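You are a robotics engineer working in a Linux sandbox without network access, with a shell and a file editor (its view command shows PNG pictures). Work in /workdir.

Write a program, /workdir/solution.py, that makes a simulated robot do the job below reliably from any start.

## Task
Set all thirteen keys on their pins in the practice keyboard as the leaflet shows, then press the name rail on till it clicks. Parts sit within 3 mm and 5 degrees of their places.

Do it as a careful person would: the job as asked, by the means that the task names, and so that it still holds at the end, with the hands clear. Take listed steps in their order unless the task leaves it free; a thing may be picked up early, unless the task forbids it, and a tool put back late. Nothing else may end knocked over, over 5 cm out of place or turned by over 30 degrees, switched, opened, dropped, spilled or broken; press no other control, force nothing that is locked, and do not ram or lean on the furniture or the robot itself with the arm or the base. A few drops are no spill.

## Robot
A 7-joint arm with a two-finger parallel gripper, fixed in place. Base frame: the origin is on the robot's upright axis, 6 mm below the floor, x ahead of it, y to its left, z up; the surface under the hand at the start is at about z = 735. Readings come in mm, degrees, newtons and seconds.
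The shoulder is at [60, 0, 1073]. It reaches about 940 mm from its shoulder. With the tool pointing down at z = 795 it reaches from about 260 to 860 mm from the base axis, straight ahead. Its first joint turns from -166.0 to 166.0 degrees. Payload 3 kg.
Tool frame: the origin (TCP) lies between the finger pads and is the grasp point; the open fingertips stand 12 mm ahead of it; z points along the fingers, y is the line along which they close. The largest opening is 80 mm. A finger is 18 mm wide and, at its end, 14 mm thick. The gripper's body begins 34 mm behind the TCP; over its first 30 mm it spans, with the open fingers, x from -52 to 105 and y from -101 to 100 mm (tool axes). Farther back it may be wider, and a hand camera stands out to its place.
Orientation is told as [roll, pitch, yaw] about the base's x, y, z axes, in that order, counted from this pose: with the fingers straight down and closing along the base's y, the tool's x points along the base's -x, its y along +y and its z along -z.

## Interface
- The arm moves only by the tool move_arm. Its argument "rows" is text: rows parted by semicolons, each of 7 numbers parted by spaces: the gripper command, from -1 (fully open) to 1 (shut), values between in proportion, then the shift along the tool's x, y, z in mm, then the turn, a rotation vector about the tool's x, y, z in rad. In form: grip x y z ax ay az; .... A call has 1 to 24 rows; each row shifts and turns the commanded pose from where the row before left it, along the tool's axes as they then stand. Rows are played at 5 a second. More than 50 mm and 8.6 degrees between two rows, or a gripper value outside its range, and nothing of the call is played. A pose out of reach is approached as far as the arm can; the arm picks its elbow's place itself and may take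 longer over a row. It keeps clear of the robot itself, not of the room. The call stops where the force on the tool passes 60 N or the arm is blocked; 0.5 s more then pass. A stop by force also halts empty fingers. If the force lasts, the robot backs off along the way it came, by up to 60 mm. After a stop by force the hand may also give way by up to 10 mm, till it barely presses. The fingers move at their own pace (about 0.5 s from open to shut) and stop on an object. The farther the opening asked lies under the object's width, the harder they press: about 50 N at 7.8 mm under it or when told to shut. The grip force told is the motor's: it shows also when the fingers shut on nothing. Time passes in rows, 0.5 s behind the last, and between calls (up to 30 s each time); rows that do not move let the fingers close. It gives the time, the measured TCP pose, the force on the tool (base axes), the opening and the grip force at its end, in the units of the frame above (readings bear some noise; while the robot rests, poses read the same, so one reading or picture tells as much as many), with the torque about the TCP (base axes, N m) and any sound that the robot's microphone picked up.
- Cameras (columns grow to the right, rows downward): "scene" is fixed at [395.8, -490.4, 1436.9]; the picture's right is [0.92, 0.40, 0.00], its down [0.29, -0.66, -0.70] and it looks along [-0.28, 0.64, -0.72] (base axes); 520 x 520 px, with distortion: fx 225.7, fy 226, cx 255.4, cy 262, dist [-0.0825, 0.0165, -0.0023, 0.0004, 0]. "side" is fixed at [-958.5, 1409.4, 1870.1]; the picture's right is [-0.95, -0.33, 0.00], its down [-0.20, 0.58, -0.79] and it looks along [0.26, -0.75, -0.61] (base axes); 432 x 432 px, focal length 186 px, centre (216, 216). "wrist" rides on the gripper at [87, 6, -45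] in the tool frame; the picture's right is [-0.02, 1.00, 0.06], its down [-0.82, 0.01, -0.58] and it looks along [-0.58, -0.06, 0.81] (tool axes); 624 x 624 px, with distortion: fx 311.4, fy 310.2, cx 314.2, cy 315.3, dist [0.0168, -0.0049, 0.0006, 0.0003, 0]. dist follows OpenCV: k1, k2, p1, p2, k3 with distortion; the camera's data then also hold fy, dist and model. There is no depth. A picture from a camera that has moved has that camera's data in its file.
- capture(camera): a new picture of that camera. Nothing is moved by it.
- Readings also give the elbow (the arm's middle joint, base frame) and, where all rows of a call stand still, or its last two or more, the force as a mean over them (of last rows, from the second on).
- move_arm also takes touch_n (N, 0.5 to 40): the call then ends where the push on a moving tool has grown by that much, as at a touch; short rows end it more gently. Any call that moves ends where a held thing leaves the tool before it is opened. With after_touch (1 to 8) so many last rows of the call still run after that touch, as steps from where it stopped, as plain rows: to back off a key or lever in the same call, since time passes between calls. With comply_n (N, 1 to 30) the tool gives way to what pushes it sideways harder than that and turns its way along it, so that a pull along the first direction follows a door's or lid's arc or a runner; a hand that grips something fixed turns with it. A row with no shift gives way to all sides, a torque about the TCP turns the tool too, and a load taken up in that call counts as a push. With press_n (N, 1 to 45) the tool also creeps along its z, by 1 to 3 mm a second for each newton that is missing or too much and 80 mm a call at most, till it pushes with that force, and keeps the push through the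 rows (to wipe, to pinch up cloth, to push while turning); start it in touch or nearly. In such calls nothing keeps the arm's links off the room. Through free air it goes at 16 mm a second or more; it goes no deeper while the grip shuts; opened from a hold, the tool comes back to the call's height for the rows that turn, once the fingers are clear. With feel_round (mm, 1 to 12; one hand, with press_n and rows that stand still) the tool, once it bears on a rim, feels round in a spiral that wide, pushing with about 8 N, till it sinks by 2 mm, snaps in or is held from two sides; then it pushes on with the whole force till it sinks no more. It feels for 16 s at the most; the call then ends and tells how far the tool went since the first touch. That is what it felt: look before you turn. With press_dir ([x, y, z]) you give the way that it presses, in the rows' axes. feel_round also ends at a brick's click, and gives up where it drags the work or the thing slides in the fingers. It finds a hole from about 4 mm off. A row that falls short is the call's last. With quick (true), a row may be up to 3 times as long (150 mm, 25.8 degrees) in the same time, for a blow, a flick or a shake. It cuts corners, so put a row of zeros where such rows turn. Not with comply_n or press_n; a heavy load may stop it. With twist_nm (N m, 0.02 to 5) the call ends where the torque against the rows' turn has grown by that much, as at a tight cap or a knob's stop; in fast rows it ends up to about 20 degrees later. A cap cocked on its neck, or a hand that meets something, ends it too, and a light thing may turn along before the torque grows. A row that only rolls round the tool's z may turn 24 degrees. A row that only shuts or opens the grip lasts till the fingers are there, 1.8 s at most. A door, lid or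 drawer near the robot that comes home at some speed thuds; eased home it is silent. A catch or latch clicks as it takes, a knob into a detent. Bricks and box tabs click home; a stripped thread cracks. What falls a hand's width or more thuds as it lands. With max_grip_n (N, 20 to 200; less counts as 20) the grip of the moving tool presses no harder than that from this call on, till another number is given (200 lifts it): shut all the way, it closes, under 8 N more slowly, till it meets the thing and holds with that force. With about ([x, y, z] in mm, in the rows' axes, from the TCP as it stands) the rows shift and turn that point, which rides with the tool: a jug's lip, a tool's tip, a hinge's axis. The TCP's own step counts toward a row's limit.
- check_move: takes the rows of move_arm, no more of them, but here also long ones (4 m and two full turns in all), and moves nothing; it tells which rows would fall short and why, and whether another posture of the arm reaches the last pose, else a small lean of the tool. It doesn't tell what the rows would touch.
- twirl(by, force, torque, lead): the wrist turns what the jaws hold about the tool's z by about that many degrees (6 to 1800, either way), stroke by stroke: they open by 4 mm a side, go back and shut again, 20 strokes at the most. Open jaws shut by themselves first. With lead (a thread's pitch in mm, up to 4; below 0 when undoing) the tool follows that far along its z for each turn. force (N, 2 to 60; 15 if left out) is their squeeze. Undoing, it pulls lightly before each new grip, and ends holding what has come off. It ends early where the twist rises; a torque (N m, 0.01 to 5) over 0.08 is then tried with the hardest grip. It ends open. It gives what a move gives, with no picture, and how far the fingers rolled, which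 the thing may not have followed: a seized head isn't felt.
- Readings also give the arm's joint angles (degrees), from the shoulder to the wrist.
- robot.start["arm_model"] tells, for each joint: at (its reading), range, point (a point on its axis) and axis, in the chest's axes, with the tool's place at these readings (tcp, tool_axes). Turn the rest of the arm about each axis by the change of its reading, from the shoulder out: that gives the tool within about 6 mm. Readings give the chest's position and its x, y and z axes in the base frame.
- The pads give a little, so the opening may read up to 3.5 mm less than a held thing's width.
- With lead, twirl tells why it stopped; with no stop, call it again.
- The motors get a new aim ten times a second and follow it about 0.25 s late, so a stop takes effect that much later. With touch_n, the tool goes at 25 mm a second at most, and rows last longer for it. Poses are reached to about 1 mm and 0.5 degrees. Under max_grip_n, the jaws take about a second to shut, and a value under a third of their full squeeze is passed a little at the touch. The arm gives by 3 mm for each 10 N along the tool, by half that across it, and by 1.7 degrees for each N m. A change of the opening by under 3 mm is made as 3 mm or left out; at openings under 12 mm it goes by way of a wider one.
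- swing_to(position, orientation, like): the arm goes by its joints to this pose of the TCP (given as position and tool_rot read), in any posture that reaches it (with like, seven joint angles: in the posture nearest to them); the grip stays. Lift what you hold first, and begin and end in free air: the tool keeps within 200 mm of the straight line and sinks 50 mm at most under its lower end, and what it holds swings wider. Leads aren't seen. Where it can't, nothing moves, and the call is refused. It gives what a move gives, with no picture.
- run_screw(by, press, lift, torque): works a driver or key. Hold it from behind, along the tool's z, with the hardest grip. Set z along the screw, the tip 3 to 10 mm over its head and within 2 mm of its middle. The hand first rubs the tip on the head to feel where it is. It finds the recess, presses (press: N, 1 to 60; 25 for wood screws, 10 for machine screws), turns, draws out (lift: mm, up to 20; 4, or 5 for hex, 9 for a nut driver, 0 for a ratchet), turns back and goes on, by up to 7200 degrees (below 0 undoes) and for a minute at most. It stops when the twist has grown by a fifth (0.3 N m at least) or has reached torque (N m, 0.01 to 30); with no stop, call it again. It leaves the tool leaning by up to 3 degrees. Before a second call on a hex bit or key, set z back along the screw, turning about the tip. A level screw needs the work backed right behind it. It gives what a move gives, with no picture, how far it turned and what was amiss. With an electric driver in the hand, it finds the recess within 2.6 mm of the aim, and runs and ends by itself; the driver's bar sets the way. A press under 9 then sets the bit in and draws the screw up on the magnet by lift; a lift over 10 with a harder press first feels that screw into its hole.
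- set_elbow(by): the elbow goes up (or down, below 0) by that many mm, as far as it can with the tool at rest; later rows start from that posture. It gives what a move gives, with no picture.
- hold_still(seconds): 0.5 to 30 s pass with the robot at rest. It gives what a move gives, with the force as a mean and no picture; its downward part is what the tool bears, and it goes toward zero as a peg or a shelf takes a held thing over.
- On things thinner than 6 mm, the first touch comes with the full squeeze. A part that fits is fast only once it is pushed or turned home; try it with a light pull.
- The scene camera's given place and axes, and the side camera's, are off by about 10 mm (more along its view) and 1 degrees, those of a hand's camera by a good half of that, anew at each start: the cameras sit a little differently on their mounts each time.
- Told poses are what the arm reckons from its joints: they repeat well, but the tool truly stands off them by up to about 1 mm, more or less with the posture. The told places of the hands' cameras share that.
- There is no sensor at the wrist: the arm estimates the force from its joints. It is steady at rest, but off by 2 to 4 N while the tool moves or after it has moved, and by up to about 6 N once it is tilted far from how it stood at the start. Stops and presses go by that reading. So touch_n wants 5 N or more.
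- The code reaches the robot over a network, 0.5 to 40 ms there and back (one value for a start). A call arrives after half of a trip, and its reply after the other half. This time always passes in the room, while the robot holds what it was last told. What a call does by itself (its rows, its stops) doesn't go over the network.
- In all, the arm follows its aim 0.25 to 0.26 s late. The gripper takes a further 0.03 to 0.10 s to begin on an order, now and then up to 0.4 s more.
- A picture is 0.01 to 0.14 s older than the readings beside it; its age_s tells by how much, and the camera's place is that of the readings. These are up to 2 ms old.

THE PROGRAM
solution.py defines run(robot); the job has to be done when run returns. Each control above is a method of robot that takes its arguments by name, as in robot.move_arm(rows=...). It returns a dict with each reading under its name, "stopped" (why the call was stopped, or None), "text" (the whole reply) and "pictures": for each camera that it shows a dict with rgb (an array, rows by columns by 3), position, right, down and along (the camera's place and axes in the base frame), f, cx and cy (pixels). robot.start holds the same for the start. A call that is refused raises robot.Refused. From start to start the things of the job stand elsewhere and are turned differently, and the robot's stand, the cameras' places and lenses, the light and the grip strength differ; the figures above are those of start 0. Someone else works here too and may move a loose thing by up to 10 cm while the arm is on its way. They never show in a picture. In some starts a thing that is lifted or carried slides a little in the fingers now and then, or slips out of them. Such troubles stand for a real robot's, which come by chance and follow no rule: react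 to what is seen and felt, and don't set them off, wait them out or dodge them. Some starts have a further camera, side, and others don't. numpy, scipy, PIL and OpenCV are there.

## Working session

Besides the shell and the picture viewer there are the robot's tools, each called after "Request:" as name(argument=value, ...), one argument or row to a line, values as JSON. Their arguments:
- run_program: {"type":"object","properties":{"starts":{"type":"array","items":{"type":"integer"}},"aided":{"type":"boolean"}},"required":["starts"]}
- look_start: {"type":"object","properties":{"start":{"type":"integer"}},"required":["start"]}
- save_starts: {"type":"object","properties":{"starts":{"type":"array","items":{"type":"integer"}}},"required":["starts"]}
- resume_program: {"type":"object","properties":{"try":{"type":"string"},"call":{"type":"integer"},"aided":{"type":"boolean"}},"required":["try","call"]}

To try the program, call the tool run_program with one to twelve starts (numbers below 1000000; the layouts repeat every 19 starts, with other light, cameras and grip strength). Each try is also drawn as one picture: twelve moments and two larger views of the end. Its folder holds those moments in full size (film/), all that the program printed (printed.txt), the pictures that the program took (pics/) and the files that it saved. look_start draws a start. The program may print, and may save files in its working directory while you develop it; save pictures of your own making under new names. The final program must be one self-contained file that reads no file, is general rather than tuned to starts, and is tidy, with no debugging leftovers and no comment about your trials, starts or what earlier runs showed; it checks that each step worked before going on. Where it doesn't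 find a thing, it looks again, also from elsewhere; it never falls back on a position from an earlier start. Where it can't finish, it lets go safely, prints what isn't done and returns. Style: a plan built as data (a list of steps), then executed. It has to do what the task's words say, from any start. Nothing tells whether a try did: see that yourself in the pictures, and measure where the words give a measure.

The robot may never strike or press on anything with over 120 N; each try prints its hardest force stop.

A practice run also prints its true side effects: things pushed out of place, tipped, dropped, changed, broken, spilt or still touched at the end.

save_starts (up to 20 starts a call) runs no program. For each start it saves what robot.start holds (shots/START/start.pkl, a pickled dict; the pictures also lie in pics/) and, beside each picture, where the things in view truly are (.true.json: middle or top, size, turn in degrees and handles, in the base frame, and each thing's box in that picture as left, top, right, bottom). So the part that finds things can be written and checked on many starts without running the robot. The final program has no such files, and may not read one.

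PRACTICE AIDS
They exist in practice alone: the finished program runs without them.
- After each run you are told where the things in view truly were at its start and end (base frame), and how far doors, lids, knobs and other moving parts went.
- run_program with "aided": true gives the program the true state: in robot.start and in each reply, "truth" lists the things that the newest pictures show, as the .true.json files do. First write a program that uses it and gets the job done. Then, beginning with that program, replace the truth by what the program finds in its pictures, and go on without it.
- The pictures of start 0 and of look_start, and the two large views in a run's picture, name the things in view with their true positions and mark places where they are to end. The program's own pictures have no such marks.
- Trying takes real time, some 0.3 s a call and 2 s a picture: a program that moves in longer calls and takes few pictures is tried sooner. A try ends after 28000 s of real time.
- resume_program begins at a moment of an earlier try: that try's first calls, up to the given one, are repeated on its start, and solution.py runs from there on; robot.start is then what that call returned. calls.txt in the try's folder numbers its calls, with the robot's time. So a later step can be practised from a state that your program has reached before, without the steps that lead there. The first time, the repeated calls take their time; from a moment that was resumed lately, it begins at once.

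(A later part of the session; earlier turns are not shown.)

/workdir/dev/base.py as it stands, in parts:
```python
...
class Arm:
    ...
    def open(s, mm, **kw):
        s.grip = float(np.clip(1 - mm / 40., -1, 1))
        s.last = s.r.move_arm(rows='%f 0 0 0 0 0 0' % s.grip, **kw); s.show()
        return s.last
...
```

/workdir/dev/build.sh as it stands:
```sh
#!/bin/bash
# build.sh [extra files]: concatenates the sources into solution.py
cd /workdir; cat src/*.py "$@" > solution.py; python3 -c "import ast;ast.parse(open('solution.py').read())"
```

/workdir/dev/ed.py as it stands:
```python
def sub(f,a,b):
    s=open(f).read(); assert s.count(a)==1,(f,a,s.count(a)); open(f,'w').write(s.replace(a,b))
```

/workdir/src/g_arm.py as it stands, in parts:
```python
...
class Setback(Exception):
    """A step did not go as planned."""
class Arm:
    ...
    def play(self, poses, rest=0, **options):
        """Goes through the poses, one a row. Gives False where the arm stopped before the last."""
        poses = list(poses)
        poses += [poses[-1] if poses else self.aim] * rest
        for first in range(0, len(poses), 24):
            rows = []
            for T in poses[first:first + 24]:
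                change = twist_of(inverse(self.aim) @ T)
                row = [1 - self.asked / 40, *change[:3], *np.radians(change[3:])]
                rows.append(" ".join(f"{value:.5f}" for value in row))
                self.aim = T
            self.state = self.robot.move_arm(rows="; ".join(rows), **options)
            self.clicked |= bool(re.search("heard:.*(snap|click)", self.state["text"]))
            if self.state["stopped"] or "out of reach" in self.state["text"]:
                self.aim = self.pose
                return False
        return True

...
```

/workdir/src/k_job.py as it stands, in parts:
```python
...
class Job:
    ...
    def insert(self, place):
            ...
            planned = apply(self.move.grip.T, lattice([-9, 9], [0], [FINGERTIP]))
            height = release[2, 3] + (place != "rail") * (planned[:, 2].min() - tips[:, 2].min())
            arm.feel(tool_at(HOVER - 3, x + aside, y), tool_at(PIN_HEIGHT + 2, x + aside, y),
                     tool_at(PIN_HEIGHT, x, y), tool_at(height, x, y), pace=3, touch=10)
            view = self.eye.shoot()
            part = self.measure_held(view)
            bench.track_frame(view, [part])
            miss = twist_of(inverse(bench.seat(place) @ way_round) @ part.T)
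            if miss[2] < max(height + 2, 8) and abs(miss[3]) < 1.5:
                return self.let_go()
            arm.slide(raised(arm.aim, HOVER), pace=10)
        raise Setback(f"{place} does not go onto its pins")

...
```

```bash
cd /workdir && cat src/j_plan.py; cat dev/dbg.py dev/dbg2.py dev/log2.py dev/resume.py dev/ed.py
```

```text
# ---------------------------------------------------------------- planning grips

# Seated keys leave no room for the fingers, so a key is held by its top and falls the last bit.
KEY_DEPTH, RAIL_DEPTH = 5.5, 13.0
MARGIN = 1.5

Grip = collections.namedtuple("Grip", "T width depth cost")  # T is the tool's pose on the part
Move = collections.namedtuple("Move", "part grip tool opening goal")


def grip_on(shape, roll, y, depth, pitch, side, cost):
    """A grip over one long face, with the camera towards the head (side 1) or the tail (-1).

    Gives None where the pads would meet a step of the part.
    """
    boxes = (shape.corners @ turn(y=roll)[:3, :3]).reshape(-1, 8, 3)
    low, high, sections = boxes.min(1), boxes.max(1), []
    for end in (y - 11 - abs(pitch) / 10, y + 11 + abs(pitch) / 10):
        here = (low[:, 1] < end) & (end <= high[:, 1])
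        if not here.any():
            return None
        top = high[here, 2].max()
        here &= high[:, 2] > top - depth
        sections.append((low[here, 0].min(), high[here, 0].max(), top))
    if not np.allclose(*sections):
        return None
    left, right, top = sections[0]
    height = top - depth + FINGERTIP * np.cos(np.radians(pitch)) + 9 * abs(np.sin(np.radians(pitch)))
    T = turn(y=roll) @ shift((left + right) / 2, y, height) @ turn(x=pitch) @ turn(z=90 * side)
    return Grip(T @ POINTING_DOWN, right - left, depth, cost)


def grips_along(part, depths, places, best, sides=(1, -1)):
    """Grips at these places along the part; the place best, the first depth and side are preferred."""
    return [grip_on(part.shape, upper_roll(part), y, depth, pitch, side,
                    abs(y - best) / 20 + 0.15 * abs(pitch) + 2 * sides.index(side) + 2 * depths.index(depth))
            for y, depth, pitch, side in itertools.product(places, depths, (0, 15, -15, 30, -30), sides)]


def grips_at_ends(part, roll, ends):
    """Slanted grips, with which a part can both lie and stand on its other end."""
    return [grip_on(part.shape, roll, end * (part.shape.most[1] - 22), depth, -end * pitch, end,
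                    (part.name != "rail") * 2 * (1 - end) + abs(pitch - 45) / 10 + (20 - depth) / 4)
            for end, depth, pitch in itertools.product(ends, (18, 15, 12, 9), (45, 35))]


def touches_on(part):
    """Grips of no width: the shut fingertips just over the part's upper face."""
    grips = [grip_on(part.shape, upper_roll(part), y, 1, 0, 1, abs(y) / 20) for y in range(-80, 81, 20)]
    return [grip._replace(T=grip.T @ shift(z=-4) @ turn(z=spin), width=0)
            for grip in grips if grip for spin in (90, -90, 0, 180)]


def backed_off(tool, distance):
    """The tool, drawn back as nearly upwards as its fingers allow."""
    return pose(place=distance * unit(UP - tool[2, 1] * tool[:3, 1])) @ tool


class Planner:
    """Chooses where to take hold of a part and where to put it."""

    def __init__(self, arm, bench):
        self.arm, self.bench = arm, bench
        self.camera, self.room_at = tuple(np.round(bench.eye.told[:3, 3])), None

    def hand(self, tool, opening=80):
        return Body("hand", hand_shape(round(opening, 1), self.camera), tool)

    def clearance(self, tool, opening, obstacles):
        """How near the hand comes to the obstacles."""
        hand = self.hand(tool, opening)
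        corners, nearest = hand.corners, 100.0
        for body in obstacles:
            points = apply(body.T, np.r_[body.shape.corners, body.shape.edges(4)[0]])
            points = points[(np.linalg.norm(points - tool[:3, 3], axis=1) < 190)
                            & (points[:, 2] > corners[:, 2].min() - 5)]
            if len(points):
                nearest = min(nearest, hand.distance(points).min(), body.distance(corners).min())
        return nearest

    def overhang(self, tool):
        """A cost for reaching out over the back of the board, where the leaflet stands."""
        corners = apply(inverse(self.bench.layout), self.hand(tool).corners)
        return max((corners[:, 1] - 0.15 * corners[:, 2]).max() - 160, 0) / 8

    def hidden(self, part, tool, obstacles):
        """The share of the part that the obstacles hide from the camera."""
        eye, points = apply(tool, self.camera), part.core(5) + 5 * UP
        return np.any([body.hides(eye, points) for body in obstacles], axis=0).mean()

    def travel_height(self, goal, held=None):
        """A height for the tool at which it clears everything on its way; held is in the tool's frame."""
        corners = np.concatenate([body.corners for body in (self.hand(np.eye(4)), held) if body])
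        return self.bench.ceiling + 30 - min((corners @ T[2, :3]).min() for T in (self.arm.aim, goal))

    def allows(self, tool, grip, obstacles):
        """Whether the hand can come down to this pose and open there."""
        return (self.clearance(tool, grip.width + 8, obstacles) > MARGIN
                and self.hand(tool).corners[:, 2].min() > self.bench.level + MARGIN
                and self.arm.reaches(tool, raised(tool, 90)))

    def takes(self, part, grips, obstacles):
        """The grips that the hand can get at, best first, as moves without a goal."""
        face = part.T @ turn(y=upper_roll(part))
        lean = 0 if stands(part) else np.degrees(np.arctan2(face[2, 0], face[2, 2]))
        ways = ([(1, 4.5), (1, 2.5)] if abs(lean) < 5
                else [(0, 4.5), (0, 2.5), (0.5, 4.5), (0.5, 8), (1, 4.5), (1, 8), (1, 12)])
        floor = part.corners[:, 2].min() + MARGIN
        grips = sorted(filter(None, grips), key=lambda grip: grip.cost + self.overhang(part.T @ grip.T)
                       + 6 * self.hidden(part, raised(part.T @ grip.T, 20), obstacles))
        for grip in grips:
            if self.clearance(part.T @ grip.T, grip.width + 4, [part]) < MARGIN:
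                continue
            for righted, gap in ways:
                tool, opening = part.T @ turn(y=righted * lean) @ grip.T, grip.width + 2 * gap
                if (self.hand(tool, opening).corners[:, 2].min() > floor
                        and self.arm.reaches(tool, backed_off(tool, 50))
                        and all(self.clearance(backed_off(tool, distance), opening, [part, *obstacles]) > MARGIN
                                for distance in (0, 12, 30))):
                    yield Move(part, grip, tool, opening, None)
                    break

    def move(self, part, grips, goals, obstacles, suits=lambda placed: True):
        """The first of the grips and goals that go together, or None."""
        suited = functools.lru_cache(None)(lambda number: bool(suits(part.at(goals[number]))))
        for take in itertools.islice(self.takes(part, grips, obstacles), 30):
            for number, goal in enumerate(goals):
                tool, plays = goal @ take.grip.T, (-4, 4) if stands(part.at(goal)) else (0,)
                if (self.overhang(tool) < 5
                        and all(self.allows(tool @ turn(y=play), take.grip, obstacles) for play in plays)
                        and suited(number)):
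                    return take._replace(goal=goal)
        return None

    def seating(self, part, place, obstacles):
        """A move that takes the part straight to just above its seat, or None."""
        if stands(part) or upper_roll(part) != 0:
            return None
        seat = self.bench.seat(place)
        if place == "rail":  # it is held off its middle, so that the camera sees one end
            grips = [grip for side in (1, -1) for grip in grips_along(
                part, [RAIL_DEPTH, 8], -side * np.arange(45, 90, 10), -side * 45, [side])]
            goals = [seat, seat @ turn(z=180)]
        else:
            grips = grips_along(part, [KEY_DEPTH], range(-100, 61, 10), -40)
            goals = [raised(seat, KEY_DEPTH + MARGIN + 0.2 + extra) for extra in (0, 1, 2, 3)]
        return self.move(part, grips, goals, obstacles)

    def spots(self, part, lying):
        """Poses for the part on bare board, turned from this way of lying; the handiest first."""
        rest, options = -part.at(lying).corners[:, 2].min(), []
        for x, y, angle in itertools.product(range(-420, 421, 20), range(-220, 41, 20), range(-150, 181, 30)):
            T = self.bench.layout @ shift(x, y, rest) @ turn(z=angle) @ lying
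            room = self.room_at(part.at(T).core(5)).min()
            if room > 14:
                radius = np.hypot(*(T[:2, 3] - self.arm.shoulder[:2]))
                options.append((abs(radius - 530) / 40 - min(room, 70) / 12 + abs(angle) / 90
                                + np.linalg.norm(T[:3, 3] - part.place) / 300, x, y, angle, T))
        chosen = []
        for _, x, y, angle, T in sorted(options, key=lambda option: option[0]):
            if len(chosen) < 60 and all(angle != a or np.hypot(x - u, y - v) > 50 for u, v, a, _ in chosen):
                chosen.append((x, y, angle, T))
        return [T for *_, T in chosen]

    def laying(self, part, place, obstacles):
        """A move that lays the part flat on bare board, where it can go on from to its place."""
        if stands(part):
            roll, grips = 0, grips_at_ends(part, 0, [np.sign(part.T[2, 1])])
        else:
            roll, grips = upper_roll(part), grips_along(part, [14, 9, KEY_DEPTH], range(-100, 101, 10), -20)
        onward = self.standing if roll else self.seating
        return self.move(part, grips, self.spots(part, turn(y=-roll)), obstacles,
                         lambda laid: place is None or onward(laid, place, obstacles))

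    def standing(self, part, place, obstacles):
        """A move that stands a part on end that lies on its side or top, so that it can be laid top up."""
        if place is None or stands(part) or upper_roll(part) == 0:
            return None
        for end in (1, -1):
            move = self.move(part, grips_at_ends(part, upper_roll(part), [end]), self.spots(part, turn(x=90 * end)),
                             obstacles, lambda stood: self.laying(stood, place, obstacles))
            if move and self.overhang(move.tool) < 5:
                return move
        return None

    def clearing(self, part, place, obstacles):
        """A move that takes away a neighbour which keeps the hand from the part."""
        for other in sorted(self.bench.loose, key=lambda other: other.distance(part.core()).min()):
            if (other is not part and other.distance(part.core()).min() < 60
                    and self.laying(part, place, [body for body in obstacles if body is not other])
                    and (move := self.laying(other, None, self.bench.others(other)))):
                return move
        return None

    def dragging(self, part, place, obstacles):
        """A move that draws the part lengthwise out of a lane too narrow for the fingers."""
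        goals = []
        for end in (1, -1):
            way = unit(end * part.T[:3, 1] * [1, 1, 0])
            for distance in range(20, 181, 20):
                drawn = part.at(pose(place=distance * way) @ part.T)
                x, y, _ = apply(inverse(self.bench.layout), drawn.place + part.shape.most[1] * way)
                if overlaps(drawn, obstacles) or abs(x) > 460 or not -250 < y < 140:
                    break
                goals.append((abs(distance - 100), drawn.T))
        goals = [T for _, T in sorted(goals, key=lambda goal: goal[0])]
        return None if stands(part) or self.bench.in_frame(part) else self.move(
            part, touches_on(part), goals, obstacles, lambda drawn: self.laying(drawn, place, obstacles))

    def preparing(self, part, place):
        """A move that brings a part which cannot be seated as it lies nearer to that."""
        self.room_at = self.bench.bare_board()
        for way in (self.standing, self.laying, self.clearing, self.dragging):
            move = way(part, place, self.bench.others(part))
            if move:
                return move
        raise Setback(f"no way to take hold of {part.name}")


import pickle, time
_n = [0]
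_shoot = Eye.shoot
def shoot(self):
    v = _shoot(self)
    pickle.dump(dict(told=v.told, focal=v.focal, centre=v.centre, lens=v.lens, png=cv2.imencode('.png', v.image.astype('u1'))[1], tool=v.tool, opening=self.arm.opening, error=self.mount.error, time=self.arm.state['time']), open('v%03d.pkl' % _n[0], 'wb'))
    v.number = _n[0]; print('   [view %d]' % _n[0]); _n[0] += 1
    return v
Eye.shoot = shoot
_play = Arm.play
_known = {'stopped', 'text', 'time', 'position', 'tool_rot', 'force', 'torque', 'opening', 'gripper_force', 'joint angles', 'elbow', "joints allow a turn about the tool's z of", 'chest position', 'chest axes', 'truth', 'pictures', 'mean force'}
def play(self, poses, rest=0, **o):
    poses = list(poses); goal = poses[-1] if poses else self.aim
    r = _play(self, poses, rest, **o); l = self.state
    print('      . t%.1f n%d' % (l['time'], len(poses)), o or '', l['position'], 'err', twist_of(inverse(goal) @ self.pose).round(1).tolist(), 'F', l['force'], 'op', l['opening'], l['gripper_force'], 'J', [int(j) for j in l['joint angles']], l['stopped'] or '', {k: v for k, v in l.items() if k not in _known} or '')
    return r
Arm.play = play
np.set_printoptions(suppress=True, precision=2, linewidth=170)

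def _wrap(cls, name, show):
    f = getattr(cls, name)
    def g(self, *a, **k):
        t = time.time(); r = f(self, *a, **k); x = show(self, r, *a, **k)
        if x is not None: print(name, *x, '(%.1fs)' % (time.time() - t))
        return r
    setattr(cls, name, g)
def _tw(T): return twist_of(T).round(1).tolist()
def _cal(self, r, eye):
    pickle.dump((self.frame.T, self.scale, eye.mount.error, eye.told), open('cal.pkl', 'wb'))
    return 'mount', _tw(eye.mount.error), 'frame', _tw(self.frame.T), round(self.scale, 4), 'grey', round(self.grey)
_wrap(Bench, '__init__', _cal)
_wrap(Bench, 'take_stock', lambda s, r, v: ('missing', s.missing(), [(p.name, [int(x) for x in twist_of(inverse(s.layout) @ p.T)]) for p in s.loose]))
_wrap(Job, 'glance_at_held', lambda s, r, v: (r, twist_of(shift(z=-9) @ s.held.T @ s.move.grip.T @ shift(z=9)), 'sure %.2f' % judge(s.held.at(v.tool @ s.held.T), [v], s.bench.keyboard)[0]))
_tf = Bench.track_frame
def track_frame(self, view, held=()):
    T = self.frame.T; sh = fit(Body('', joined([self.frame.at(np.eye(4)), *self.fitted.values()]), T), [view], held, (3, 2, 1.5, 1, 0.7, 0.7), ON_THE_BOARD)[1]
    r = _tf(self, view, held); print('track_frame', r, twist_of(inverse(T) @ self.frame.T), 'share %.2f' % sh); return r
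Bench.track_frame = track_frame
_tr = Bench.track
def track(self, part, views):
    T = part.T; r = _tr(self, part, views); print('track', part.name, r, twist_of(inverse(T) @ part.T), 'sure %.2f' % judge(part, views, self.others(part))[0]); return r
Bench.track = track
_pick = Job.pick
def pick(self, m):
    print('PICK', m.part.name, 'grip', _tw(m.grip.T), 'w %.1f d %.1f cost %.1f op %.1f' % (m.grip.width, m.grip.depth, m.grip.cost, m.opening), 'polar', self.arm.to_polar(m.tool).round(), 'goal', _tw(inverse(self.bench.layout) @ m.goal))
    return _pick(self, m)
Job.pick = pick
_adv = Job.advance
def advance(self, place):
    b = self.bench
    print('ADVANCE', place, 'call', self.arm.robot.count, 'view', _n[0])
    pickle.dump(dict(frame=b.frame.T, layout=b.layout, scale=b.scale, level=b.level, grey=b.grey, loose=[(p.name, p.T, b.name_costs.get(p)) for p in b.loose], fitted={k: (p.name, p.T) for k, p in b.fitted.items()}, error=self.eye.mount.error, told=self.eye.told, place=place, aim=self.arm.aim, asked=self.arm.asked, model=self.arm.model, chest=self.arm.chest), open('s%04d.pkl' % self.arm.robot.count, 'wb'))
    return _adv(self, place)
Job.advance = advance
_wrap(Planner, 'preparing', lambda *a: ())
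_se = Arm.straighten_elbow
def straighten_elbow(self):
    j = self.state['joint angles']; _se(self)
    if self.state['joint angles'] != j: print('      swing', j, self.state['joint angles'])
Arm.straighten_elbow = straighten_elbow
_truth, _all = [], []
def _true(body):
    if not _truth: return ''
    t = min(_truth, key=lambda t: np.linalg.norm(np.array(t.get('centre', [0, 0, 0])) - body.place))
    return 'TRUE %s d %s tilt %s' % (t['name'], (np.array(t['centre']) - body.place) @ body.T[:3, :3], t.get('tilt'))
_mf = Job.misfit
def misfit(self, place, part, views):
    r = _mf(self, place, part, views); print('inspect', place, r, 'sure %.2f' % judge(part, views, self.bench.others(part))[0], _true(part)); return r
Job.misfit = misfit
_ins, _lg = Job.insert, Job.let_go
def insert(self, place):
    self.placing = place
    try: return _ins(self, place)
    finally: self.placing = None
Job.insert = insert
def let_go(self):
    if getattr(self, 'placing', None): print('insert', self.placing, twist_of(inverse(self.bench.seat(self.placing)) @ self.arm.pose @ self.held.T))
    return _lg(self)
Job.let_go = let_go
_wrap(Job, 'drag', lambda s, r, m: (m.part.name, _tw(inverse(s.bench.layout) @ m.goal)))
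_wrap(Job, 'press', lambda s, r, part, y, f: (part.name, y, f, s.arm.clicked))
class _Robot:
    def __init__(self, r): self.r, self.count, self.start, self.Refused = r, 0, r.start, r.Refused
    def __getattr__(self, k):
        def f(**a):
            self.count += 1
            r = getattr(self.r, k)(**a)
            if r.get('truth'): _truth[:] = r['truth']; _all.append((self.count, _n[0], r['truth']))
            return r
        return f
_run = run
def run(robot):
    t = time.time()
    try: _run(_Robot(robot))
    except Exception:
        import traceback; print('CRASH', traceback.format_exc())
    pickle.dump(_all, open('truth.pkl', 'wb'))
    print('END real %.0f' % (time.time() - t)); print('\n' * 3000)
import sys,re
for r in sys.argv[1:]:
    L=[l.rstrip() for l in open(r+'/printed.txt') if l.strip()]
    out=[];cur=None;blocks=[]
    for l in L:
        if l.startswith('ADVANCE'):
            w=l.split(); cur=[' '.join(w[1:-4]).replace(' sharp','#')+'@'+w[-3]+'/'+w[-1]]; blocks.append(cur); continue
        if cur is None:
            if l.startswith('take_stock') and 'missing []' not in l: out.append(l[:l.index(']')+1])
            if l.startswith(('Stopp','CRASH')): out.append(l[:100])
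            continue
        if l.startswith('PICK'):
            g=eval(l[l.index('goal')+5:]); n=l[5:l.index(' grip')]
            cur.append('' if abs(g[0])<110 and abs(g[1])<60 else ('stand ' if g[2]>80 else 'lay ')+n)
        elif l.startswith('drag'): cur.append('drag '+l.split()[1])
        elif l.startswith('press'): cur.append('press')
        elif re.match(r'^([A-G]( sharp)?|high C|rail):',l): cur.append('!'+re.sub(r'the arm stopped: stopped in row \d+: |; the comm.*','',l.split(':',1)[1].strip())[:45])
        elif l.startswith('take_stock') and 'missing []' not in l: cur.append(l[11:l.index(']')+1])
        elif l.startswith(('glance_at_held False','track_frame False')): cur.append(l.split()[0]+'?')
        elif re.match(r'Stopp|CRASH|\w+Error|END',l): cur.append(l[:50])
    print('==',r,*out)
    print(' | '.join(b[0]+' '+', '.join(filter(None,b[1:])) for b in blocks if any(b[1:])))
# resume.py runs/NNN_startS CALL [extra files]: builds a solution.py that goes on from that saved state
import sys,base64,subprocess
d=base64.b64encode(open('%s/s%04d.pkl'%(sys.argv[1],int(sys.argv[2])),'rb').read()).decode()
open('/tmp/res.py','w').write('''
import base64
_d = pickle.loads(base64.b64decode("%s"))
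def measure(self):
    d = _d; self.eye.mount.error = d['error']; self.arm.aim = d['aim']; self.arm.asked = d['asked']; self.arm.robot.count = %d
    b = Bench.__new__(Bench); b.eye = self.eye; b.scale = d['scale']; b.frame = Body('frame', frame_shape(b.scale), d['frame']); b.layout = d['layout']; b.level = d['level']; b.grey = d['grey']; b.shapes = part_shapes(b.scale)
    b.loose = []; b.name_costs = {}
    for n, T, c in d['loose']:
        p = Body(n, b.shapes[n], T); b.loose.append(p); b.name_costs[p] = c
    b.fitted = {k: Body(n, b.shapes[n], T) for k, (n, T) in d['fitted'].items()}
    self.arm.hub = apply(b.layout, [0, -30, 0]); self.bench = b; self.planner = Planner(self.arm, b)
Job.measure = measure
def _ei(self, arm): self.arm, self.mount, self.told = arm, Mount(), _d['told']
Eye.__init__ = _ei
_ri = _Robot.__init__
def _ri2(self, r):
    _ri(self, r); self.start = dict(r.start)
    if 'position' not in self.start: self.start = dict(r.hold_still(seconds=0.5))
    self.start['arm_model'] = _d['model']
_Robot.__init__ = _ri2
PLAN[1:] = PLAN[PLAN.index(('seat', _d['place'])):]
'''%(d,int(sys.argv[2])))
subprocess.run(['/workdir/dev/build.sh','dev/dbg.py','dev/dbg2.py','/tmp/res.py']+sys.argv[3:])
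def sub(f,a,b):
    s=open(f).read(); assert s.count(a)==1,(f,a,s.count(a)); open(f,'w').write(s.replace(a,b))
```

```bash
cd /workdir && python3 - <<'E'
exec(open('dev/ed.py').read())
sub('src/k_job.py',"miss[2] < max(height + 2, 8) and abs(miss[3]) < 1.5","miss[2] < max(height + 3.5, 8) and abs(miss[3]) < 2.5")
sub('src/g_arm.py','''            self.state = self.robot.move_arm(rows="; ".join(rows), **options)
''','''            try:
                self.state = self.robot.move_arm(rows="; ".join(rows), **options)
            except self.robot.Refused as refusal:
                self.aim = self.pose
                raise Setback(f"a move was refused: {refusal}") from refusal
''')
E
dev/build.sh dev/dbg.py dev/dbg2.py; df -h /workdir | tail -1; du -sh runs
```

```text
/dev/vda        252G  6.9G   75G   9% /
5.0G	runs
```

Request:
run_program(
  starts=[31,35,39,47,55,40,41,42],
  aided=true,
)

```text
start 31: the program ran to its end; ended at 1727 s after 1150 calls; force stops 0; side effects: none; picture: runs/020_start31/film.png
truly, at the start (base frame, mm): key frame middle [302.0, 413.0, 779.0], turned -56.0 degrees; red dot key middle [480.0, 219.0, 755.0], turned -52.0 degrees; orange dot key middle [143.0, 651.0, 755.0], turned -52.0 degrees; yellow dot key middle [425.0, 288.0, 755.0], turned 128.0 degrees; green dot key middle [245.0, 550.0, 755.0], turned 120.0 degrees; teal dot key middle [623.0, 2.0, 747.0], turned -28.0 degrees; blue dot key middle [509.0, 181.0, 755.0], turned -52.0 degrees; purple dot key middle [89.0, 720.0, 755.0], turned -52.0 degrees; wide red dot key middle [171.0, 614.0, 755.0], turned -52.0 degrees; sharp key middle [197.0, 564.0, 761.0], turned 119.0 degrees; sharp key middle [462.0, 262.0, 761.0], turned 133.0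 degrees; sharp key middle [116.0, 686.0, 761.0], turned -52.0 degrees; sharp key middle [536.0, 148.0, 761.0], turned -52.0 degrees; sharp key middle [188.0, 280.0, 761.0], turned 26.0 degrees; name rail middle [357.0, 112.0, 758.0], turned 125.0 degrees; keyboard project board middle [298.0, 395.0, 740.0], turned -52.0 degrees
truly, at the end (base frame, mm): key frame middle [302.0, 413.0, 779.0], turned -56.0 degrees; red dot key middle [262.0, 482.0, 784.0], turned -56.0 degrees; orange dot key middle [274.0, 463.0, 784.0], turned -56.0 degrees; yellow dot key middle [287.0, 444.0, 784.0], turned -56.0 degrees; green dot key middle [300.0, 425.0, 784.0], turned -56.0 degrees; teal dot key middle [313.0, 406.0, 784.0], turned -56.0 degrees; blue dot key middle [325.0, 388.0, 784.0], turned -56.0 degrees; purple dot key middle [338.0, 369.0, 784.0], turned -56.0 degrees; wide red dot key middle [350.0, 350.0, 784.0], turned -56.0 degrees; sharp key middle [287.0, 488.0, 790.0], turned -56.0 degrees; sharp key middle [340.0, 411.0, 790.0], turned -56.0 degrees; sharp key middle [324.0, 432.0, 790.0], turned -56.0 degrees; sharp key middle [303.0, 465.0, 790.0], turned -57.0 degrees; sharp key middle [187.0, 278.0, 761.0], turned 27.0 degrees; name rail middle [357.0, 112.0, 758.0], turned 125.0 degrees; keyboard project board middle [298.0, 395.0, 740.0], turned -52.0 degrees

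start 35: the program ran to its end; ended at 873 s after 547 calls; force stops 0; side effects: none; picture: runs/020_start35/film.png
truly, at the start (base frame, mm): key frame middle [311.0, 515.0, 780.0], turned -53.0 degrees; red dot key middle [479.0, 307.0, 756.0], turned -52.0 degrees; orange dot key middle [137.0, 752.0, 756.0], turned -52.0 degrees; yellow dot key middle [439.0, 384.0, 756.0], turned 125.0 degrees; green dot key middle [227.0, 657.0, 756.0], turned 119.0 degrees; teal dot key middle [563.0, 197.0, 756.0], turned -52.0 degrees; blue dot key middle [509.0, 267.0, 756.0], turned -52.0 degrees; purple dot key middle [81.0, 824.0, 756.0], turned -52.0 degrees; wide red dot key middle [166.0, 714.0, 756.0], turned -52.0 degrees; sharp key middle [194.0, 679.0, 762.0], turned 128.0 degrees; sharp key middle [450.0, 359.0, 762.0], turned 121.0 degrees; sharp key middle [109.0, 789.0, 762.0], turned -52.0 degrees; sharp key middle [537.0, 233.0, 762.0], turned -52.0 degrees; sharp key middle [193.0, 384.0, 762.0], turned 32.0 degrees; name rail middle [327.0, 185.0, 756.0], turned -44.0 degrees
truly, at the end (base frame, mm): key frame middle [312.0, 515.0, 780.0], turned -53.0 degrees; red dot key middle [267.0, 582.0, 786.0], turned -53.0 degrees; orange dot key middle [281.0, 564.0, 786.0], turned -53.0 degrees; yellow dot key middle [294.0, 545.0, 786.0], turned -53.0 degrees; green dot key middle [307.0, 527.0, 786.0], turned -53.0 degrees; teal dot key middle [322.0, 508.0, 786.0], turned -53.0 degrees; blue dot key middle [336.0, 490.0, 786.0], turned -53.0 degrees; purple dot key middle [350.0, 472.0, 786.0], turned -53.0 degrees; wide red dot key middle [364.0, 454.0, 786.0], turned -53.0 degrees; sharp key middle [293.0, 591.0, 792.0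], turned -53.0 degrees; sharp key middle [365.0, 493.0, 792.0], turned -53.0 degrees; sharp key middle [310.0, 568.0, 792.0], turned -53.0 degrees; sharp key middle [349.0, 514.0, 792.0], turned -53.0 degrees; sharp key middle [334.0, 536.0, 792.0], turned -53.0 degrees; name rail middle [346.0, 541.0, 815.0], turned -53.0 degrees; keyboard project board middle [296.0, 490.0, 741.0], turned -52.0 degrees

start 39: the program ran to its end; ended at 759 s after 484 calls; force stops 0; side effects: none; picture: runs/020_start39/film.png
truly, at the start (base frame, mm): key frame middle [308.0, 473.0, 766.0], turned -51.0 degrees; red dot key middle [464.0, 291.0, 743.0], turned -49.0 degrees; orange dot key middle [96.0, 719.0, 743.0], turned -49.0 degrees; yellow dot key middle [179.0, 594.0, 743.0], turned -34.0 degrees; green dot key middle [396.0, 369.0, 743.0], turned 121.0 degrees; teal dot key middle [554.0, 186.0, 743.0], turned -49.0 degrees; blue dot key middle [496.0, 253.0, 743.0], turned -49.0 degrees; purple dot key middle [36.0, 787.0, 743.0], turned -49.0 degrees; wide red dot key middle [127.0, 682.0, 743.0], turned -49.0 degrees; sharp key middle [157.0, 648.0, 749.0], turned -47.0 degrees; sharp key middle [412.0, 310.0, 749.0], turned 137.0 degrees; sharp key middle [66.0, 754.0, 749.0], turned -49.0 degrees; sharp key middle [526.0, 220.0, 749.0], turned -49.0 degrees; sharp key middle [53.0, 482.0, 749.0], turned -139.0 degrees; name rail middle [343.0, 175.0, 746.0], turned 120.0 degrees; keyboard project board middle [270.0, 465.0, 728.0], turned -49.0 degrees
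truly, at the end (base frame, mm): key frame middle [309.0, 473.0, 766.0], turned -51.0 degrees; red dot key middle [264.0, 535.0, 771.0], turned -51.0 degrees; orange dot key middle [278.0, 518.0, 771.0], turned -51.0 degrees; yellow dot key middle [291.0, 501.0, 771.0], turned -51.0 degrees; green dot key middle [304.0, 484.0, 771.0], turned -51.0 degrees; teal dot key middle [319.0, 468.0, 771.0], turned -51.0 degrees; blue dot key middle [333.0, 450.0, 771.0], turned -51.0 degrees; purple dot key middle [346.0, 434.0, 771.0], turned -51.0 degrees; wide red dot key middle [360.0, 417.0, 771.0], turned -51.0 degrees; sharp key middle [328.0, 493.0, 777.0], turned -51.0 degrees; sharp key middle [288.0, 544.0, 777.0], turned -51.0 degrees; sharp key middle [304.0, 523.0, 777.0], turned -51.0 degrees; sharp key middle [344.0, 474.0, 777.0], turned -51.0 degrees; sharp key middle [360.0, 455.0, 777.0], turned -51.0 degrees; name rail middle [340.0, 499.0, 798.0], turned -51.0 degrees; keyboard project board middle [270.0, 465.0, 728.0], turned -49.0 degrees

start 47: the program ran to its end; ended at 813 s after 492 calls; force stops 0; side effects: none; picture: runs/020_start47/film.png
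truly, at the start (base frame, mm): key frame middle [541.0, 66.0, 771.0], turned -103.0 degrees; red dot key middle [500.0, -180.0, 748.0], turned -98.0 degrees; orange dot key middle [575.0, 373.0, 748.0], turned -98.0 degrees; yellow dot key middle [515.0, -99.0, 748.0], turned 77.0 degrees; green dot key middle [564.0, 221.0, 748.0], turned 81.0 degrees; teal dot key middle [486.0, -382.0, 745.0], turned -112.0 degrees; blue dot key middle [493.0, -229.0, 748.0], turned -98.0 degrees; purple dot key middle [542.0, 546.0, 740.0], turned -93.0 degrees; wide red dot key middle [569.0, 326.0, 748.0], turned -98.0 degrees; sharp key middle [552.0, 267.0, 754.0], turned 81.0 degrees; sharp key middle [493.0, -133.0, 754.0], turned 82.0 degrees; sharp key middle [583.0, 418.0, 754.0], turned -98.0 degrees; sharp key middle [488.0, -272.0, 754.0], turned -98.0 degrees; sharp key middle [403.0, 221.0, 754.0], turned -9.0 degrees; name rail middle [349.0, -149.0, 751.0], turned 90.0 degrees; keyboard project board middle [500.0, 78.0, 734.0], turned -98.0 degrees
truly, at the end (base frame, mm): key frame middle [541.0, 66.0, 771.0], turned -103.0 degrees; red dot key middle [563.0, 141.0, 777.0], turned -103.0 degrees; orange dot key middle [558.0, 119.0, 777.0], turned -103.0 degrees; yellow dot key middle [552.0, 97.0, 777.0], turned -103.0 degrees; green dot key middle [548.0, 75.0, 777.0], turned -103.0 degrees; teal dot key middle [543.0, 54.0, 777.0], turned -103.0 degrees; blue dot key middle [538.0, 32.0, 777.0], turned -103.0 degrees; purple dot key middle [533.0, 10.0, 777.0], turned -103.0 degrees; wide red dot key middle [528.0, -12.0, 777.0], turned -103.0 degrees; sharp key middle [580.0, 101.0, 783.0], turned -103.0 degrees; sharp key middle [565.0, 37.0,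 783.0], turned -103.0 degrees; sharp key middle [585.0, 127.0, 783.0], turned -103.0 degrees; sharp key middle [559.0, 12.0, 783.0], turned -103.0 degrees; sharp key middle [570.0, 62.0, 783.0], turned -103.0 degrees; name rail middle [582.0, 56.0, 805.0], turned 77.0 degrees; keyboard project board middle [501.0, 78.0, 734.0], turned -98.0 degrees

start 55: the program ran to its end; ended at 781 s after 493 calls; force stops 1, the hardest at 60 N; side effects: none; picture: runs/020_start55/film.png
truly, at the start (base frame, mm): key frame middle [362.0, 465.0, 768.0], turned -43.0 degrees; red dot key middle [523.0, 283.0, 745.0], turned -46.0 degrees; orange dot key middle [558.0, 246.0, 745.0], turned -46.0 degrees; yellow dot key middle [415.0, 175.0, 745.0], turned -121.0 degrees; green dot key middle [118.0, 708.0, 745.0], turned -46.0 degrees; teal dot key middle [622.0, 179.0, 745.0], turned -46.0 degrees; blue dot key middle [469.0, 360.0, 745.0], turned 137.0 degrees; purple dot key middle [53.0, 777.0, 745.0], turned -46.0 degrees; wide red dot key middle [153.0, 672.0, 745.0], turned -46.0 degrees; sharp key middle [203.0, 637.0, 751.0], turned -52.0 degrees; sharp key middle [480.0, 325.0, 751.0], turned 135.0 degrees; sharp key middle [86.0, 743.0, 751.0], turned -46.0 degrees; sharp key middle [591.0, 213.0, 751.0], turned -46.0 degrees; sharp key middle [192.0, 340.0, 751.0], turned 36.0 degrees; name rail middle [222.0, 584.0, 748.0], turned 45.0 degrees; keyboard project board middle [314.0, 455.0, 730.0], turned -46.0 degrees
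truly, at the end (base frame, mm): key frame middle [362.0, 465.0, 768.0], turned -43.0 degrees; red dot key middle [308.0, 522.0, 774.0], turned -43.0 degrees; orange dot key middle [324.0, 506.0, 774.0], turned -43.0 degrees; yellow dot key middle [340.0, 491.0, 774.0], turned -43.0 degrees; green dot key middle [357.0, 476.0, 774.0], turned -43.0 degrees; teal dot key middle [374.0, 460.0, 774.0], turned -43.0 degrees; blue dot key middle [390.0, 445.0, 774.0], turned -43.0 degrees; purple dot key middle [407.0, 430.0, 774.0], turned -43.0 degrees; wide red dot key middle [423.0, 415.0, 774.0], turned -43.0 degrees; sharp key middle [351.0, 515.0, 779.0], turned -43.0 degrees; sharp key middle [380.0, 488.0, 779.0], turned -43.0 degrees; sharp key middle [399.0, 471.0, 779.0], turned -43.0 degrees; sharp key middle [331.0, 534.0, 779.0], turned -43.0 degrees; sharp key middle [417.0, 453.0, 779.0], turned -42.0 degrees; name rail middle [391.0, 496.0, 802.0], turned -43.0 degrees; keyboard project board middle [314.0, 455.0, 730.0], turned -46.0 degrees

start 40: the program ran to its end; ended at 1218 s after 741 calls; force stops 0; side effects: none; picture: runs/020_start40/film.png
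truly, at the start (base frame, mm): key frame middle [473.0, 276.0, 777.0], turned -72.0 degrees; red dot key middle [539.0, 11.0, 754.0], turned -79.0 degrees; orange dot key middle [451.0, 425.0, 754.0], turned -70.0 degrees; yellow dot key middle [428.0, 586.0, 754.0], turned 100.0 degrees; green dot key middle [261.0, 459.0, 754.0], turned -167.0 degrees; teal dot key middle [566.0, -130.0, 754.0], turned -79.0 degrees; blue dot key middle [634.0, -22.0, 754.0], turned 97.0 degrees; purple dot key middle [519.0, 125.0, 754.0], turned 103.0 degrees; wide red dot key middle [437.0, 537.0, 754.0], turned -79.0 degrees; sharp key middle [447.0, 490.0, 760.0], turned -79.0 degrees; sharp key middle [531.0, 58.0, 760.0], turned 101.0 degrees; sharp key middle [419.0, 633.0, 760.0], turned -79.0 degrees; sharp key middle [558.0, -84.0, 760.0], turned -79.0 degrees; sharp key middle [298.0, 255.0, 760.0], turned 23.0 degrees; name rail middle [376.0, -67.0, 754.0], turned 96.0 degrees; keyboard project board middle [453.0, 267.0, 739.0], turned -79.0 degrees
truly, at the end (base frame, mm): key frame middle [474.0, 276.0, 777.0], turned -72.0 degrees; red dot key middle [453.0, 353.0, 783.0], turned -72.0 degrees; orange dot key middle [459.0, 331.0, 783.0], turned -72.0 degrees; yellow dot key middle [467.0, 310.0, 783.0], turned -71.0 degrees; green dot key middle [475.0, 288.0, 783.0], turned -72.0 degrees; teal dot key middle [482.0, 267.0, 783.0], turned -72.0 degrees; blue dot key middle [489.0, 245.0, 783.0], turned -72.0 degrees; purple dot key middle [496.0, 223.0, 783.0], turned -71.0 degrees; wide red dot key middle [504.0, 201.0, 783.0], turned -71.0 degrees; sharp key middle [489.0, 327.0, 789.0], turned -72.0 degrees; sharp key middle [510.0, 264.0, 789.0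], turned -72.0 degrees; sharp key middle [480.0, 353.0, 789.0], turned -72.0 degrees; sharp key middle [501.0, 289.0, 789.0], turned -71.0 degrees; sharp key middle [518.0, 239.0, 789.0], turned -71.0 degrees; name rail middle [514.0, 289.0, 811.0], turned -72.0 degrees; keyboard project board middle [454.0, 267.0, 739.0], turned -79.0 degrees

start 41: the program ran to its end; ended at 1007 s after 655 calls; force stops 0; side effects: none; picture: runs/020_start41/film.png
truly, at the start (base frame, mm): key frame middle [371.0, 478.0, 769.0], turned -56.0 degrees; red dot key middle [522.0, 278.0, 747.0], turned -59.0 degrees; orange dot key middle [232.0, 765.0, 747.0], turned -59.0 degrees; yellow dot key middle [319.0, 619.0, 747.0], turned 120.0 degrees; green dot key middle [533.0, 390.0, 747.0], turned 106.0 degrees; teal dot key middle [593.0, 158.0, 747.0], turned -59.0 degrees; blue dot key middle [547.0, 235.0, 747.0], turned -59.0 degrees; purple dot key middle [186.0, 843.0, 747.0], turned -59.0 degrees; wide red dot key middle [257.0, 724.0, 747.0], turned -59.0 degrees; sharp key middle [287.0, 662.0, 753.0], turned -62.0 degrees; sharp key middle [505.0, 321.0, 753.0], turned 124.0 degrees; sharp key middle [210.0, 805.0, 753.0], turned -59.0 degrees; sharp key middle [570.0, 198.0, 753.0], turned -59.0 degrees; sharp key middle [268.0, 302.0, 753.0], turned -152.0 degrees; name rail middle [410.0, 103.0, 747.0], turned -52.0 degrees; keyboard project board middle [359.0, 483.0, 732.0], turned -59.0 degrees
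truly, at the end (base frame, mm): key frame middle [372.0, 479.0, 769.0], turned -56.0 degrees; red dot key middle [333.0, 545.0, 775.0], turned -56.0 degrees; orange dot key middle [345.0, 527.0, 775.0], turned -56.0 degrees; yellow dot key middle [357.0, 509.0, 775.0], turned -56.0 degrees; green dot key middle [369.0, 490.0, 775.0], turned -56.0 degrees; teal dot key middle [381.0, 472.0, 775.0], turned -56.0 degrees; blue dot key middle [394.0, 454.0, 775.0], turned -56.0 degrees; purple dot key middle [406.0, 436.0, 775.0], turned -56.0 degrees; wide red dot key middle [418.0, 418.0, 775.0], turned -56.0 degrees; sharp key middle [372.0, 529.0, 780.0], turned -56.0 degrees; sharp key middle [407.0, 476.0, 780.0], turned -56.0 degrees; sharp key middle [393.0, 496.0, 780.0], turned -56.0 degrees; sharp key middle [357.0, 550.0, 780.0], turned -56.0 degrees; sharp key middle [421.0, 455.0, 780.0], turned -56.0 degrees; name rail middle [406.0, 501.0, 802.0], turned 124.0 degrees; keyboard project board middle [359.0, 483.0, 732.0], turned -59.0 degrees

start 42: the program ran to its end; ended at 1756 s after 1144 calls; force stops 0; side effects: none; picture: runs/020_start42/film.png
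truly, at the start (base frame, mm): key frame middle [515.0, 127.0, 768.0], turned -92.0 degrees; red dot key middle [504.0, -128.0, 745.0], turned -92.0 degrees; orange dot key middle [524.0, 429.0, 745.0], turned -92.0 degrees; yellow dot key middle [486.0, -34.0, 745.0], turned 88.0 degrees; green dot key middle [524.0, 284.0, 745.0], turned -84.0 degrees; teal dot key middle [528.0, -344.0, 734.0], turned -173.0 degrees; blue dot key middle [503.0, -177.0, 745.0], turned -92.0 degrees; purple dot key middle [527.0, 519.0, 745.0], turned -92.0 degrees; wide red dot key middle [522.0, 382.0, 745.0], turned -92.0 degrees; sharp key middle [516.0, 337.0, 751.0], turned 81.0 degrees; sharp key middle [516.0, -70.0, 751.0], turned 82.0 degrees; sharp key middle [526.0, 474.0, 751.0], turned -92.0 degrees; sharp key middle [502.0, -220.0, 751.0], turned -92.0 degrees; sharp key middle [360.0, 304.0, 751.0], turned -175.0 degrees; name rail middle [314.0, -120.0, 745.0], turned 84.0 degrees
truly, at the end (base frame, mm): key frame middle [516.0, 127.0, 768.0], turned -92.0 degrees; red dot key middle [523.0, 207.0, 774.0], turned -92.0 degrees; orange dot key middle [522.0, 185.0, 774.0], turned -92.0 degrees; yellow dot key middle [522.0, 162.0, 774.0], turned -92.0 degrees; green dot key middle [520.0, 139.0, 774.0], turned -92.0 degrees; teal dot key middle [520.0, 116.0, 774.0], turned -92.0 degrees; blue dot key middle [519.0, 93.0, 774.0], turned -92.0 degrees; purple dot key middle [518.0, 70.0, 774.0], turned -92.0 degrees; wide red dot key middle [517.0, 46.0, 774.0], turned -92.0 degrees; sharp key middle [546.0, 129.0, 780.0], turned -92.0 degrees; sharp key middle [544.0, 103.0, 780.0], turned -92.0 degrees; sharp key middle [547.0, 170.0, 780.0], turned -92.0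 degrees; sharp key middle [547.0, 197.0, 780.0], turned -92.0 degrees; sharp key middle [543.0, 77.0, 780.0], turned -92.0 degrees; name rail middle [559.0, 126.0, 803.0], turned 88.0 degrees; keyboard project board middle [480.0, 128.0, 730.0], turned -92.0 degrees
```

```bash
cd /workdir && python3 dev/log2.py runs/020_*
```

```text
== runs/020_start31
F@157/41 drag F | D#@370/93 glance_at_held?, !sharp is not to be made out in the fingers, glance_at_held? | A#@493/126 !sharp is no longer where it was | A#@526/133 !A sharp has turned in the fingers | A#@586/148 !A sharp has turned in the fingers | A#@651/165 !sharp is no longer where it was | A#@686/172 !A sharp has turned in the fingers | A#@746/187 !sharp is no longer where it was | A#@781/194 !A sharp has turned in the fingers | A#@836/207 !sharp is no longer where it was | A#@872/214 !sharp is no longer where it was | A#@907/221 !sharp is no longer where it was | A#@942/228 !A sharp has turned in the fingers | A#@997/241 !sharp is no longer where it was | A#@1033/248 !sharp is no longer where it was | A#@1069/255 !sharp is no longer where it was | A#@1105/262 !sharp is no longer where it was | A#@1141/269 !sharp is no longer where it was, Stopped: A sharp could not be seated. Not done: se, END real 2291
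== runs/020_start35
rail@434/116 stand rail | rail@467/123 lay rail | rail@507/130 press, END real 1443
== runs/020_start39
A#@375/104 !sharp is no longer where it was | rail@445/122 press, END real 1242
== runs/020_start40
A#@397/106 stand sharp, !sharp is no longer where it was | rail@481/126 stand rail | rail@517/133 lay rail | rail@554/140 !rail does not go onto its pins | rail@621/162 !rail does not go onto its pins | rail@691/184 press, END real 2048
== runs/020_start41
rail@458/125 stand rail, !rail is no longer where it was | rail@499/134 stand rail, !rail is no longer where it was | rail@543/143 stand rail | rail@580/150 lay rail | rail@613/157 press, END real 1583
== runs/020_start42
G@176/48 lay G, glance_at_held?, glance_at_held? | G@210/55 stand G, !G has turned in the fingers | G@269/68 stand G | G@305/75 lay G | B@410/100 !B is no longer where it was | G#@566/142 glance_at_held?, !sharp is not to be made out in the fingers | G#@612/154 glance_at_held?, !sharp is not to be made out in the fingers | A#@687/173 !sharp is no longer where it was | A#@715/180 !sharp is no longer where it was | A#@743/187 !sharp is no longer where it was, missing ['rail'] | A#@809/204 !sharp is no longer where it was | A#@837/211 !sharp is no longer where it was | A#@865/218 !sharp is no longer where it was, missing ['rail'] | A#@931/235 !sharp is no longer where it was | A#@961/242 !sharp is no longer where it was | rail@1039/262 stand rail | rail@1072/269 lay rail | rail@1107/276 press, END real 2426
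== runs/020_start47
rail@449/121 press, END real 1446
== runs/020_start55
A@199/56 drag A | rail@456/126 press, END real 1293
```

```bash
cd /workdir && cat dev/seg.sh dev/lib.py; awk '/ADVANCE A sharp call 493/{f=1} f{print} /ADVANCE A sharp call 586/{exit}' runs/020_start31/printed.txt | cut -c1-230 | grep -v '^\s*\. t' | head -60
```

```text
#!/bin/bash
# seg.sh run pattern count
grep -v '^$' runs/$1/printed.txt | awk "/$2/{f=1} f" | sed 's/; the commanded.*//; s/, /,/g; s/  */ /g' | grep -v '^ swing' | head -${3:-30} | cut -c1-${4:-200}
import pickle,sys,glob,time,json
sys.path.insert(0,'/workdir/dev')
for f in sorted(glob.glob('/workdir/src/*.py')): exec(compile(open(f).read(),f,'exec'))
from survey2 import truth
np.set_printoptions(suppress=True,precision=2,linewidth=170)
def overlay(v,bodies,k=2,step=2,flip=True,col=(255,255,0),gam=.7,others=()):
    im=cv2.resize((255*(v.image[:,:,::-1]/255)**gam).astype('u1'),None,fx=k,fy=k,interpolation=cv2.INTER_CUBIC)
    for b in bodies:
        P=apply(b.T,b.shape.edges(step)[0]);P=P[v.sees(P,list(bodies)+list(others))]
        for u in v.project(P):
            x,y=((u+.5)*k-.5).round().astype(int);im[y,x]=col
    return np.ascontiguousarray(im[::-1,::-1] if flip else im)
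def tool_of(d): return pose(Rotation.from_euler('xyz',d['tool_rot'],degrees=True).as_matrix(),d['position'])@POINTING_DOWN
def tile(ims,cols,out='/workdir/v1.png'):
    ims=list(ims)
    while len(ims)%cols: ims.append(ims[0]*0)
    cv2.imwrite(out,np.vstack([np.hstack(ims[i:i+cols]) for i in range(0,len(ims),cols)]))
def load_view(f,mount=None):
    d=pickle.load(open(f,'rb')); v=View.__new__(View)
    m=Mount(); m.error=d['error']
    v.told=d['told'];v.mount=mount or m;v.tool=d['tool'];v.focal=d['focal'];v.centre=d['centre'];v.lens=d['lens']
    v.image=cv2.imdecode(d['png'],1).astype(np.float32);v.covers=[Body('hand',hand_shape(d['opening']),v.tool)];v.opening=d['opening']
    return v
def load_run(r):
    F,s,err,told=pickle.load(open(r+'/cal.pkl','rb')); m=Mount(); m.error=err
    return F,s,[load_view(f,m) for f in sorted(glob.glob(r+'/v*.pkl'))]
NAMES={'red':'C','orange':'D','yellow':'E','green':'F','teal':'G','blue':'A','purple':'B','wide':'high C','sharp':'sharp','name':'rail'}
def true_bodies(th,s):
    sh=part_shapes(s);out=[]
    for x in th:
        n=NAMES.get(x['name'].split()[0])
        if n:
            b=Body(n,sh[n],shift(*x['centre'])@turn(z=x['yaw']-(90 if n=='rail' else 0)));b.tilt=x['tilt'];out.append(b)
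    return out
class FakeRobot:
    class Refused(Exception): pass
def load_state(f):
    d=pickle.load(open(f,'rb'))
    arm=Arm.__new__(Arm);arm.model=d['model'];arm.chest=d['chest'];arm.shoulder=arm.chest+arm.model['point'][0];arm.aim=d['aim'];arm.asked=d['asked']
    eye=Eye.__new__(Eye);eye.arm=arm;eye.mount=Mount();eye.mount.error=d['error'];eye.told=d['told']
    b=Bench.__new__(Bench);b.eye=eye;b.scale=d['scale'];b.frame=Body('frame',frame_shape(b.scale),d['frame']);b.layout=d['layout'];b.level=d['level'];b.grey=d['grey'];b.shapes=part_shapes(b.scale)
    b.loose=[];b.name_costs={}
    for n,T,c in d['loose']:
        p=Body(n,b.shapes[n],T);b.loose.append(p);b.name_costs[p]=c
    b.fitted={k:Body(n,b.shapes[n],T) for k,(n,T) in d['fitted'].items()}
    arm.hub=apply(b.layout,[0,-30,0])
    return arm,b,d['place']
def setup(run,call,view=None):
    arm,b,place=load_state('runs/%s/s%04d.pkl'%(run,call));pl=Planner(arm,b)
    if view is not None:
        it=itertools.cycle([load_view('runs/%s/v%03d.pkl'%(run,n)) for n in (view,view+1,view+2)]);b.look=lambda *a:next(it)
    return arm,b,pl,place
def rel(b,p): return twist_of(inverse(b.frame.T)@p.T).round(1)
ADVANCE A sharp call 493 view 126
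PICK sharp grip [0.0, -40.0, 24.8, 119.3, -119.3, 15.7] w 10.2 d 5.5 cost 2.2 op 19.2 polar [ 59. 284. 785.  57. -12.   8.] goal [48.9, 29.3, 53.0, 0.0, 0.0, 0.0]
   [view 126]
track sharp True [0.52 0.79 0.21 0.2  0.14 0.37] sure 0.53
   [view 127]
track sharp False [0. 0. 0. 0. 0. 0.] sure 0.39
A sharp: sharp is no longer where it was
      swing [94.7, -31.2, -23.4, 166.1, -17.5, 44.4, -183.0] [75.1, -29.1, -0.8, 166.5, -1.0, 42.8, -194.9]
   [view 128]
      swing [39.8, -40.9, 46.1, 165.8, 37.1, 51.5, 37.7] [76.9, -31.0, 3.5, 167.9, 2.7, 43.1, 62.7]
   [view 129]
      swing [60.5, -31.5, -13.8, 170.1, 5.3, 46.0, 60.2] [48.0, -30.7, 1.3, 169.7, 15.9, 47.3, 52.7]
   [view 130]
   [view 131]
      swing [69.7, -33.8, -14.6, 169.0, -11.8, 44.5, -69.0] [57.4, -33.0, 0.1, 169.2, -0.2, 43.8, -77.3]
   [view 132]
take_stock missing [] [('rail', [280, -123, 13, 0, 0, -89]), ('sharp', [46, -169, 16, 0, 0, 82])] (3.5s)
ADVANCE A sharp call 526 view 133
PICK sharp grip [0.0, -40.0, 24.8, 119.3, -119.3, 15.7] w 10.2 d 5.5 cost 2.2 op 19.2 polar [ 59. 284. 785.  57. -12.   8.] goal [48.9, 29.3, 53.0, 0.0, 0.0, 0.0]
      swing [49.1, -19.1, 16.9, 170.7, -10.4, 37.4, -42.7] [62.3, -18.3, 1.2, 170.3, -18.7, 38.5, -37.1]
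   [view 133]
track sharp True [ 0.27  0.59  0.08 -0.03  0.1   0.25] sure 0.52
   [view 134]
track sharp True [-0.06 -0.18  0.23 -0.01  0.06 -0.09] sure 0.45
   [view 135]
glance_at_held True [-0.54 -0.07  0.8   0.63 -0.19  0.25] sure 0.65 (2.9s)
track_frame True [ 0.05  0.1   0.1   0.    0.   -0.04] share 0.74
   [view 136]
glance_at_held True [-0.28 -0.05  0.58  0.83  0.19  0.18] sure 0.61 (2.7s)
track_frame True [0.24 0.14 0.1  0.   0.   0.06] share 0.81
   [view 137]
glance_at_held True [  2.51  -0.03   2.28   0.77 -12.56  -0.02] sure 0.56 (5.8s)
track_frame True [-0.29  0.12  0.02  0.    0.    0.04] share 0.85
   [view 138]
glance_at_held True [-0.5  -0.08  0.84  0.88 -0.1   0.03] sure 0.63 (2.6s)
track_frame True [ 0.09  0.22 -0.07  0.    0.    0.02] share 0.79
   [view 139]
glance_at_held True [  5.57   0.27  -2.09   0.77 -12.23   0.25] sure 0.60 (2.8s)
track_frame True [-0.1  -0.21 -0.06  0.    0.   -0.03] share 0.86
   [view 140]
glance_at_held True [  6.22   0.02  -0.96   0.85 -11.45  -0.25] sure 0.63 (2.7s)
track_frame True [-0.05  0.49 -0.12  0.    0.    0.01] share 0.83
A sharp: A sharp has turned in the fingers
   [view 141]
glance_at_held True [  1.93   0.15  -1.28   0.8  -13.96  -0.69] sure 0.49 (2.4s)
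   [view 142]
glance_at_held True [ -1.37  -0.12   3.44   0.44 -13.26   0.12] sure 0.57 (2.5s)
      swing [87.6, -29.6, -15.1, 166.0, -10.9, 43.2, -187.5] [75.2, -29.0, -0.9, 166.3, -0.7, 42.7, -195.0]
   [view 143]
      swing [39.9, -40.4, 45.8, 165.6, 36.9, 51.2, 37.7] [77.7, -30.8, 2.5, 167.7, 2.2, 43.0, 63.0]
   [view 144]
      swing [61.5, -31.3, -14.5, 170.0, 4.8, 45.9, 60.8] [48.3, -30.3, 1.3, 169.5, 15.8, 47.1, 52.9]
   [view 145]
   [view 146]
      swing [70.0, -33.6, -14.7, 168.9, -11.7, 44.4, -69.2] [58.1, -32.8, -0.5, 169.1, -0.5, 43.8, -77.1]
   [view 147]
track sharp True [ 0.18 -0.29  0.55 -0.32 -0.2  -0.07] sure 0.56
take_stock missing [] [('rail', [280, -123, 13, 0, 0, -89]), ('sharp', [46, -168, 16, 0, 0, 82])] (0.1s)
ADVANCE A sharp call 586 view 148
```

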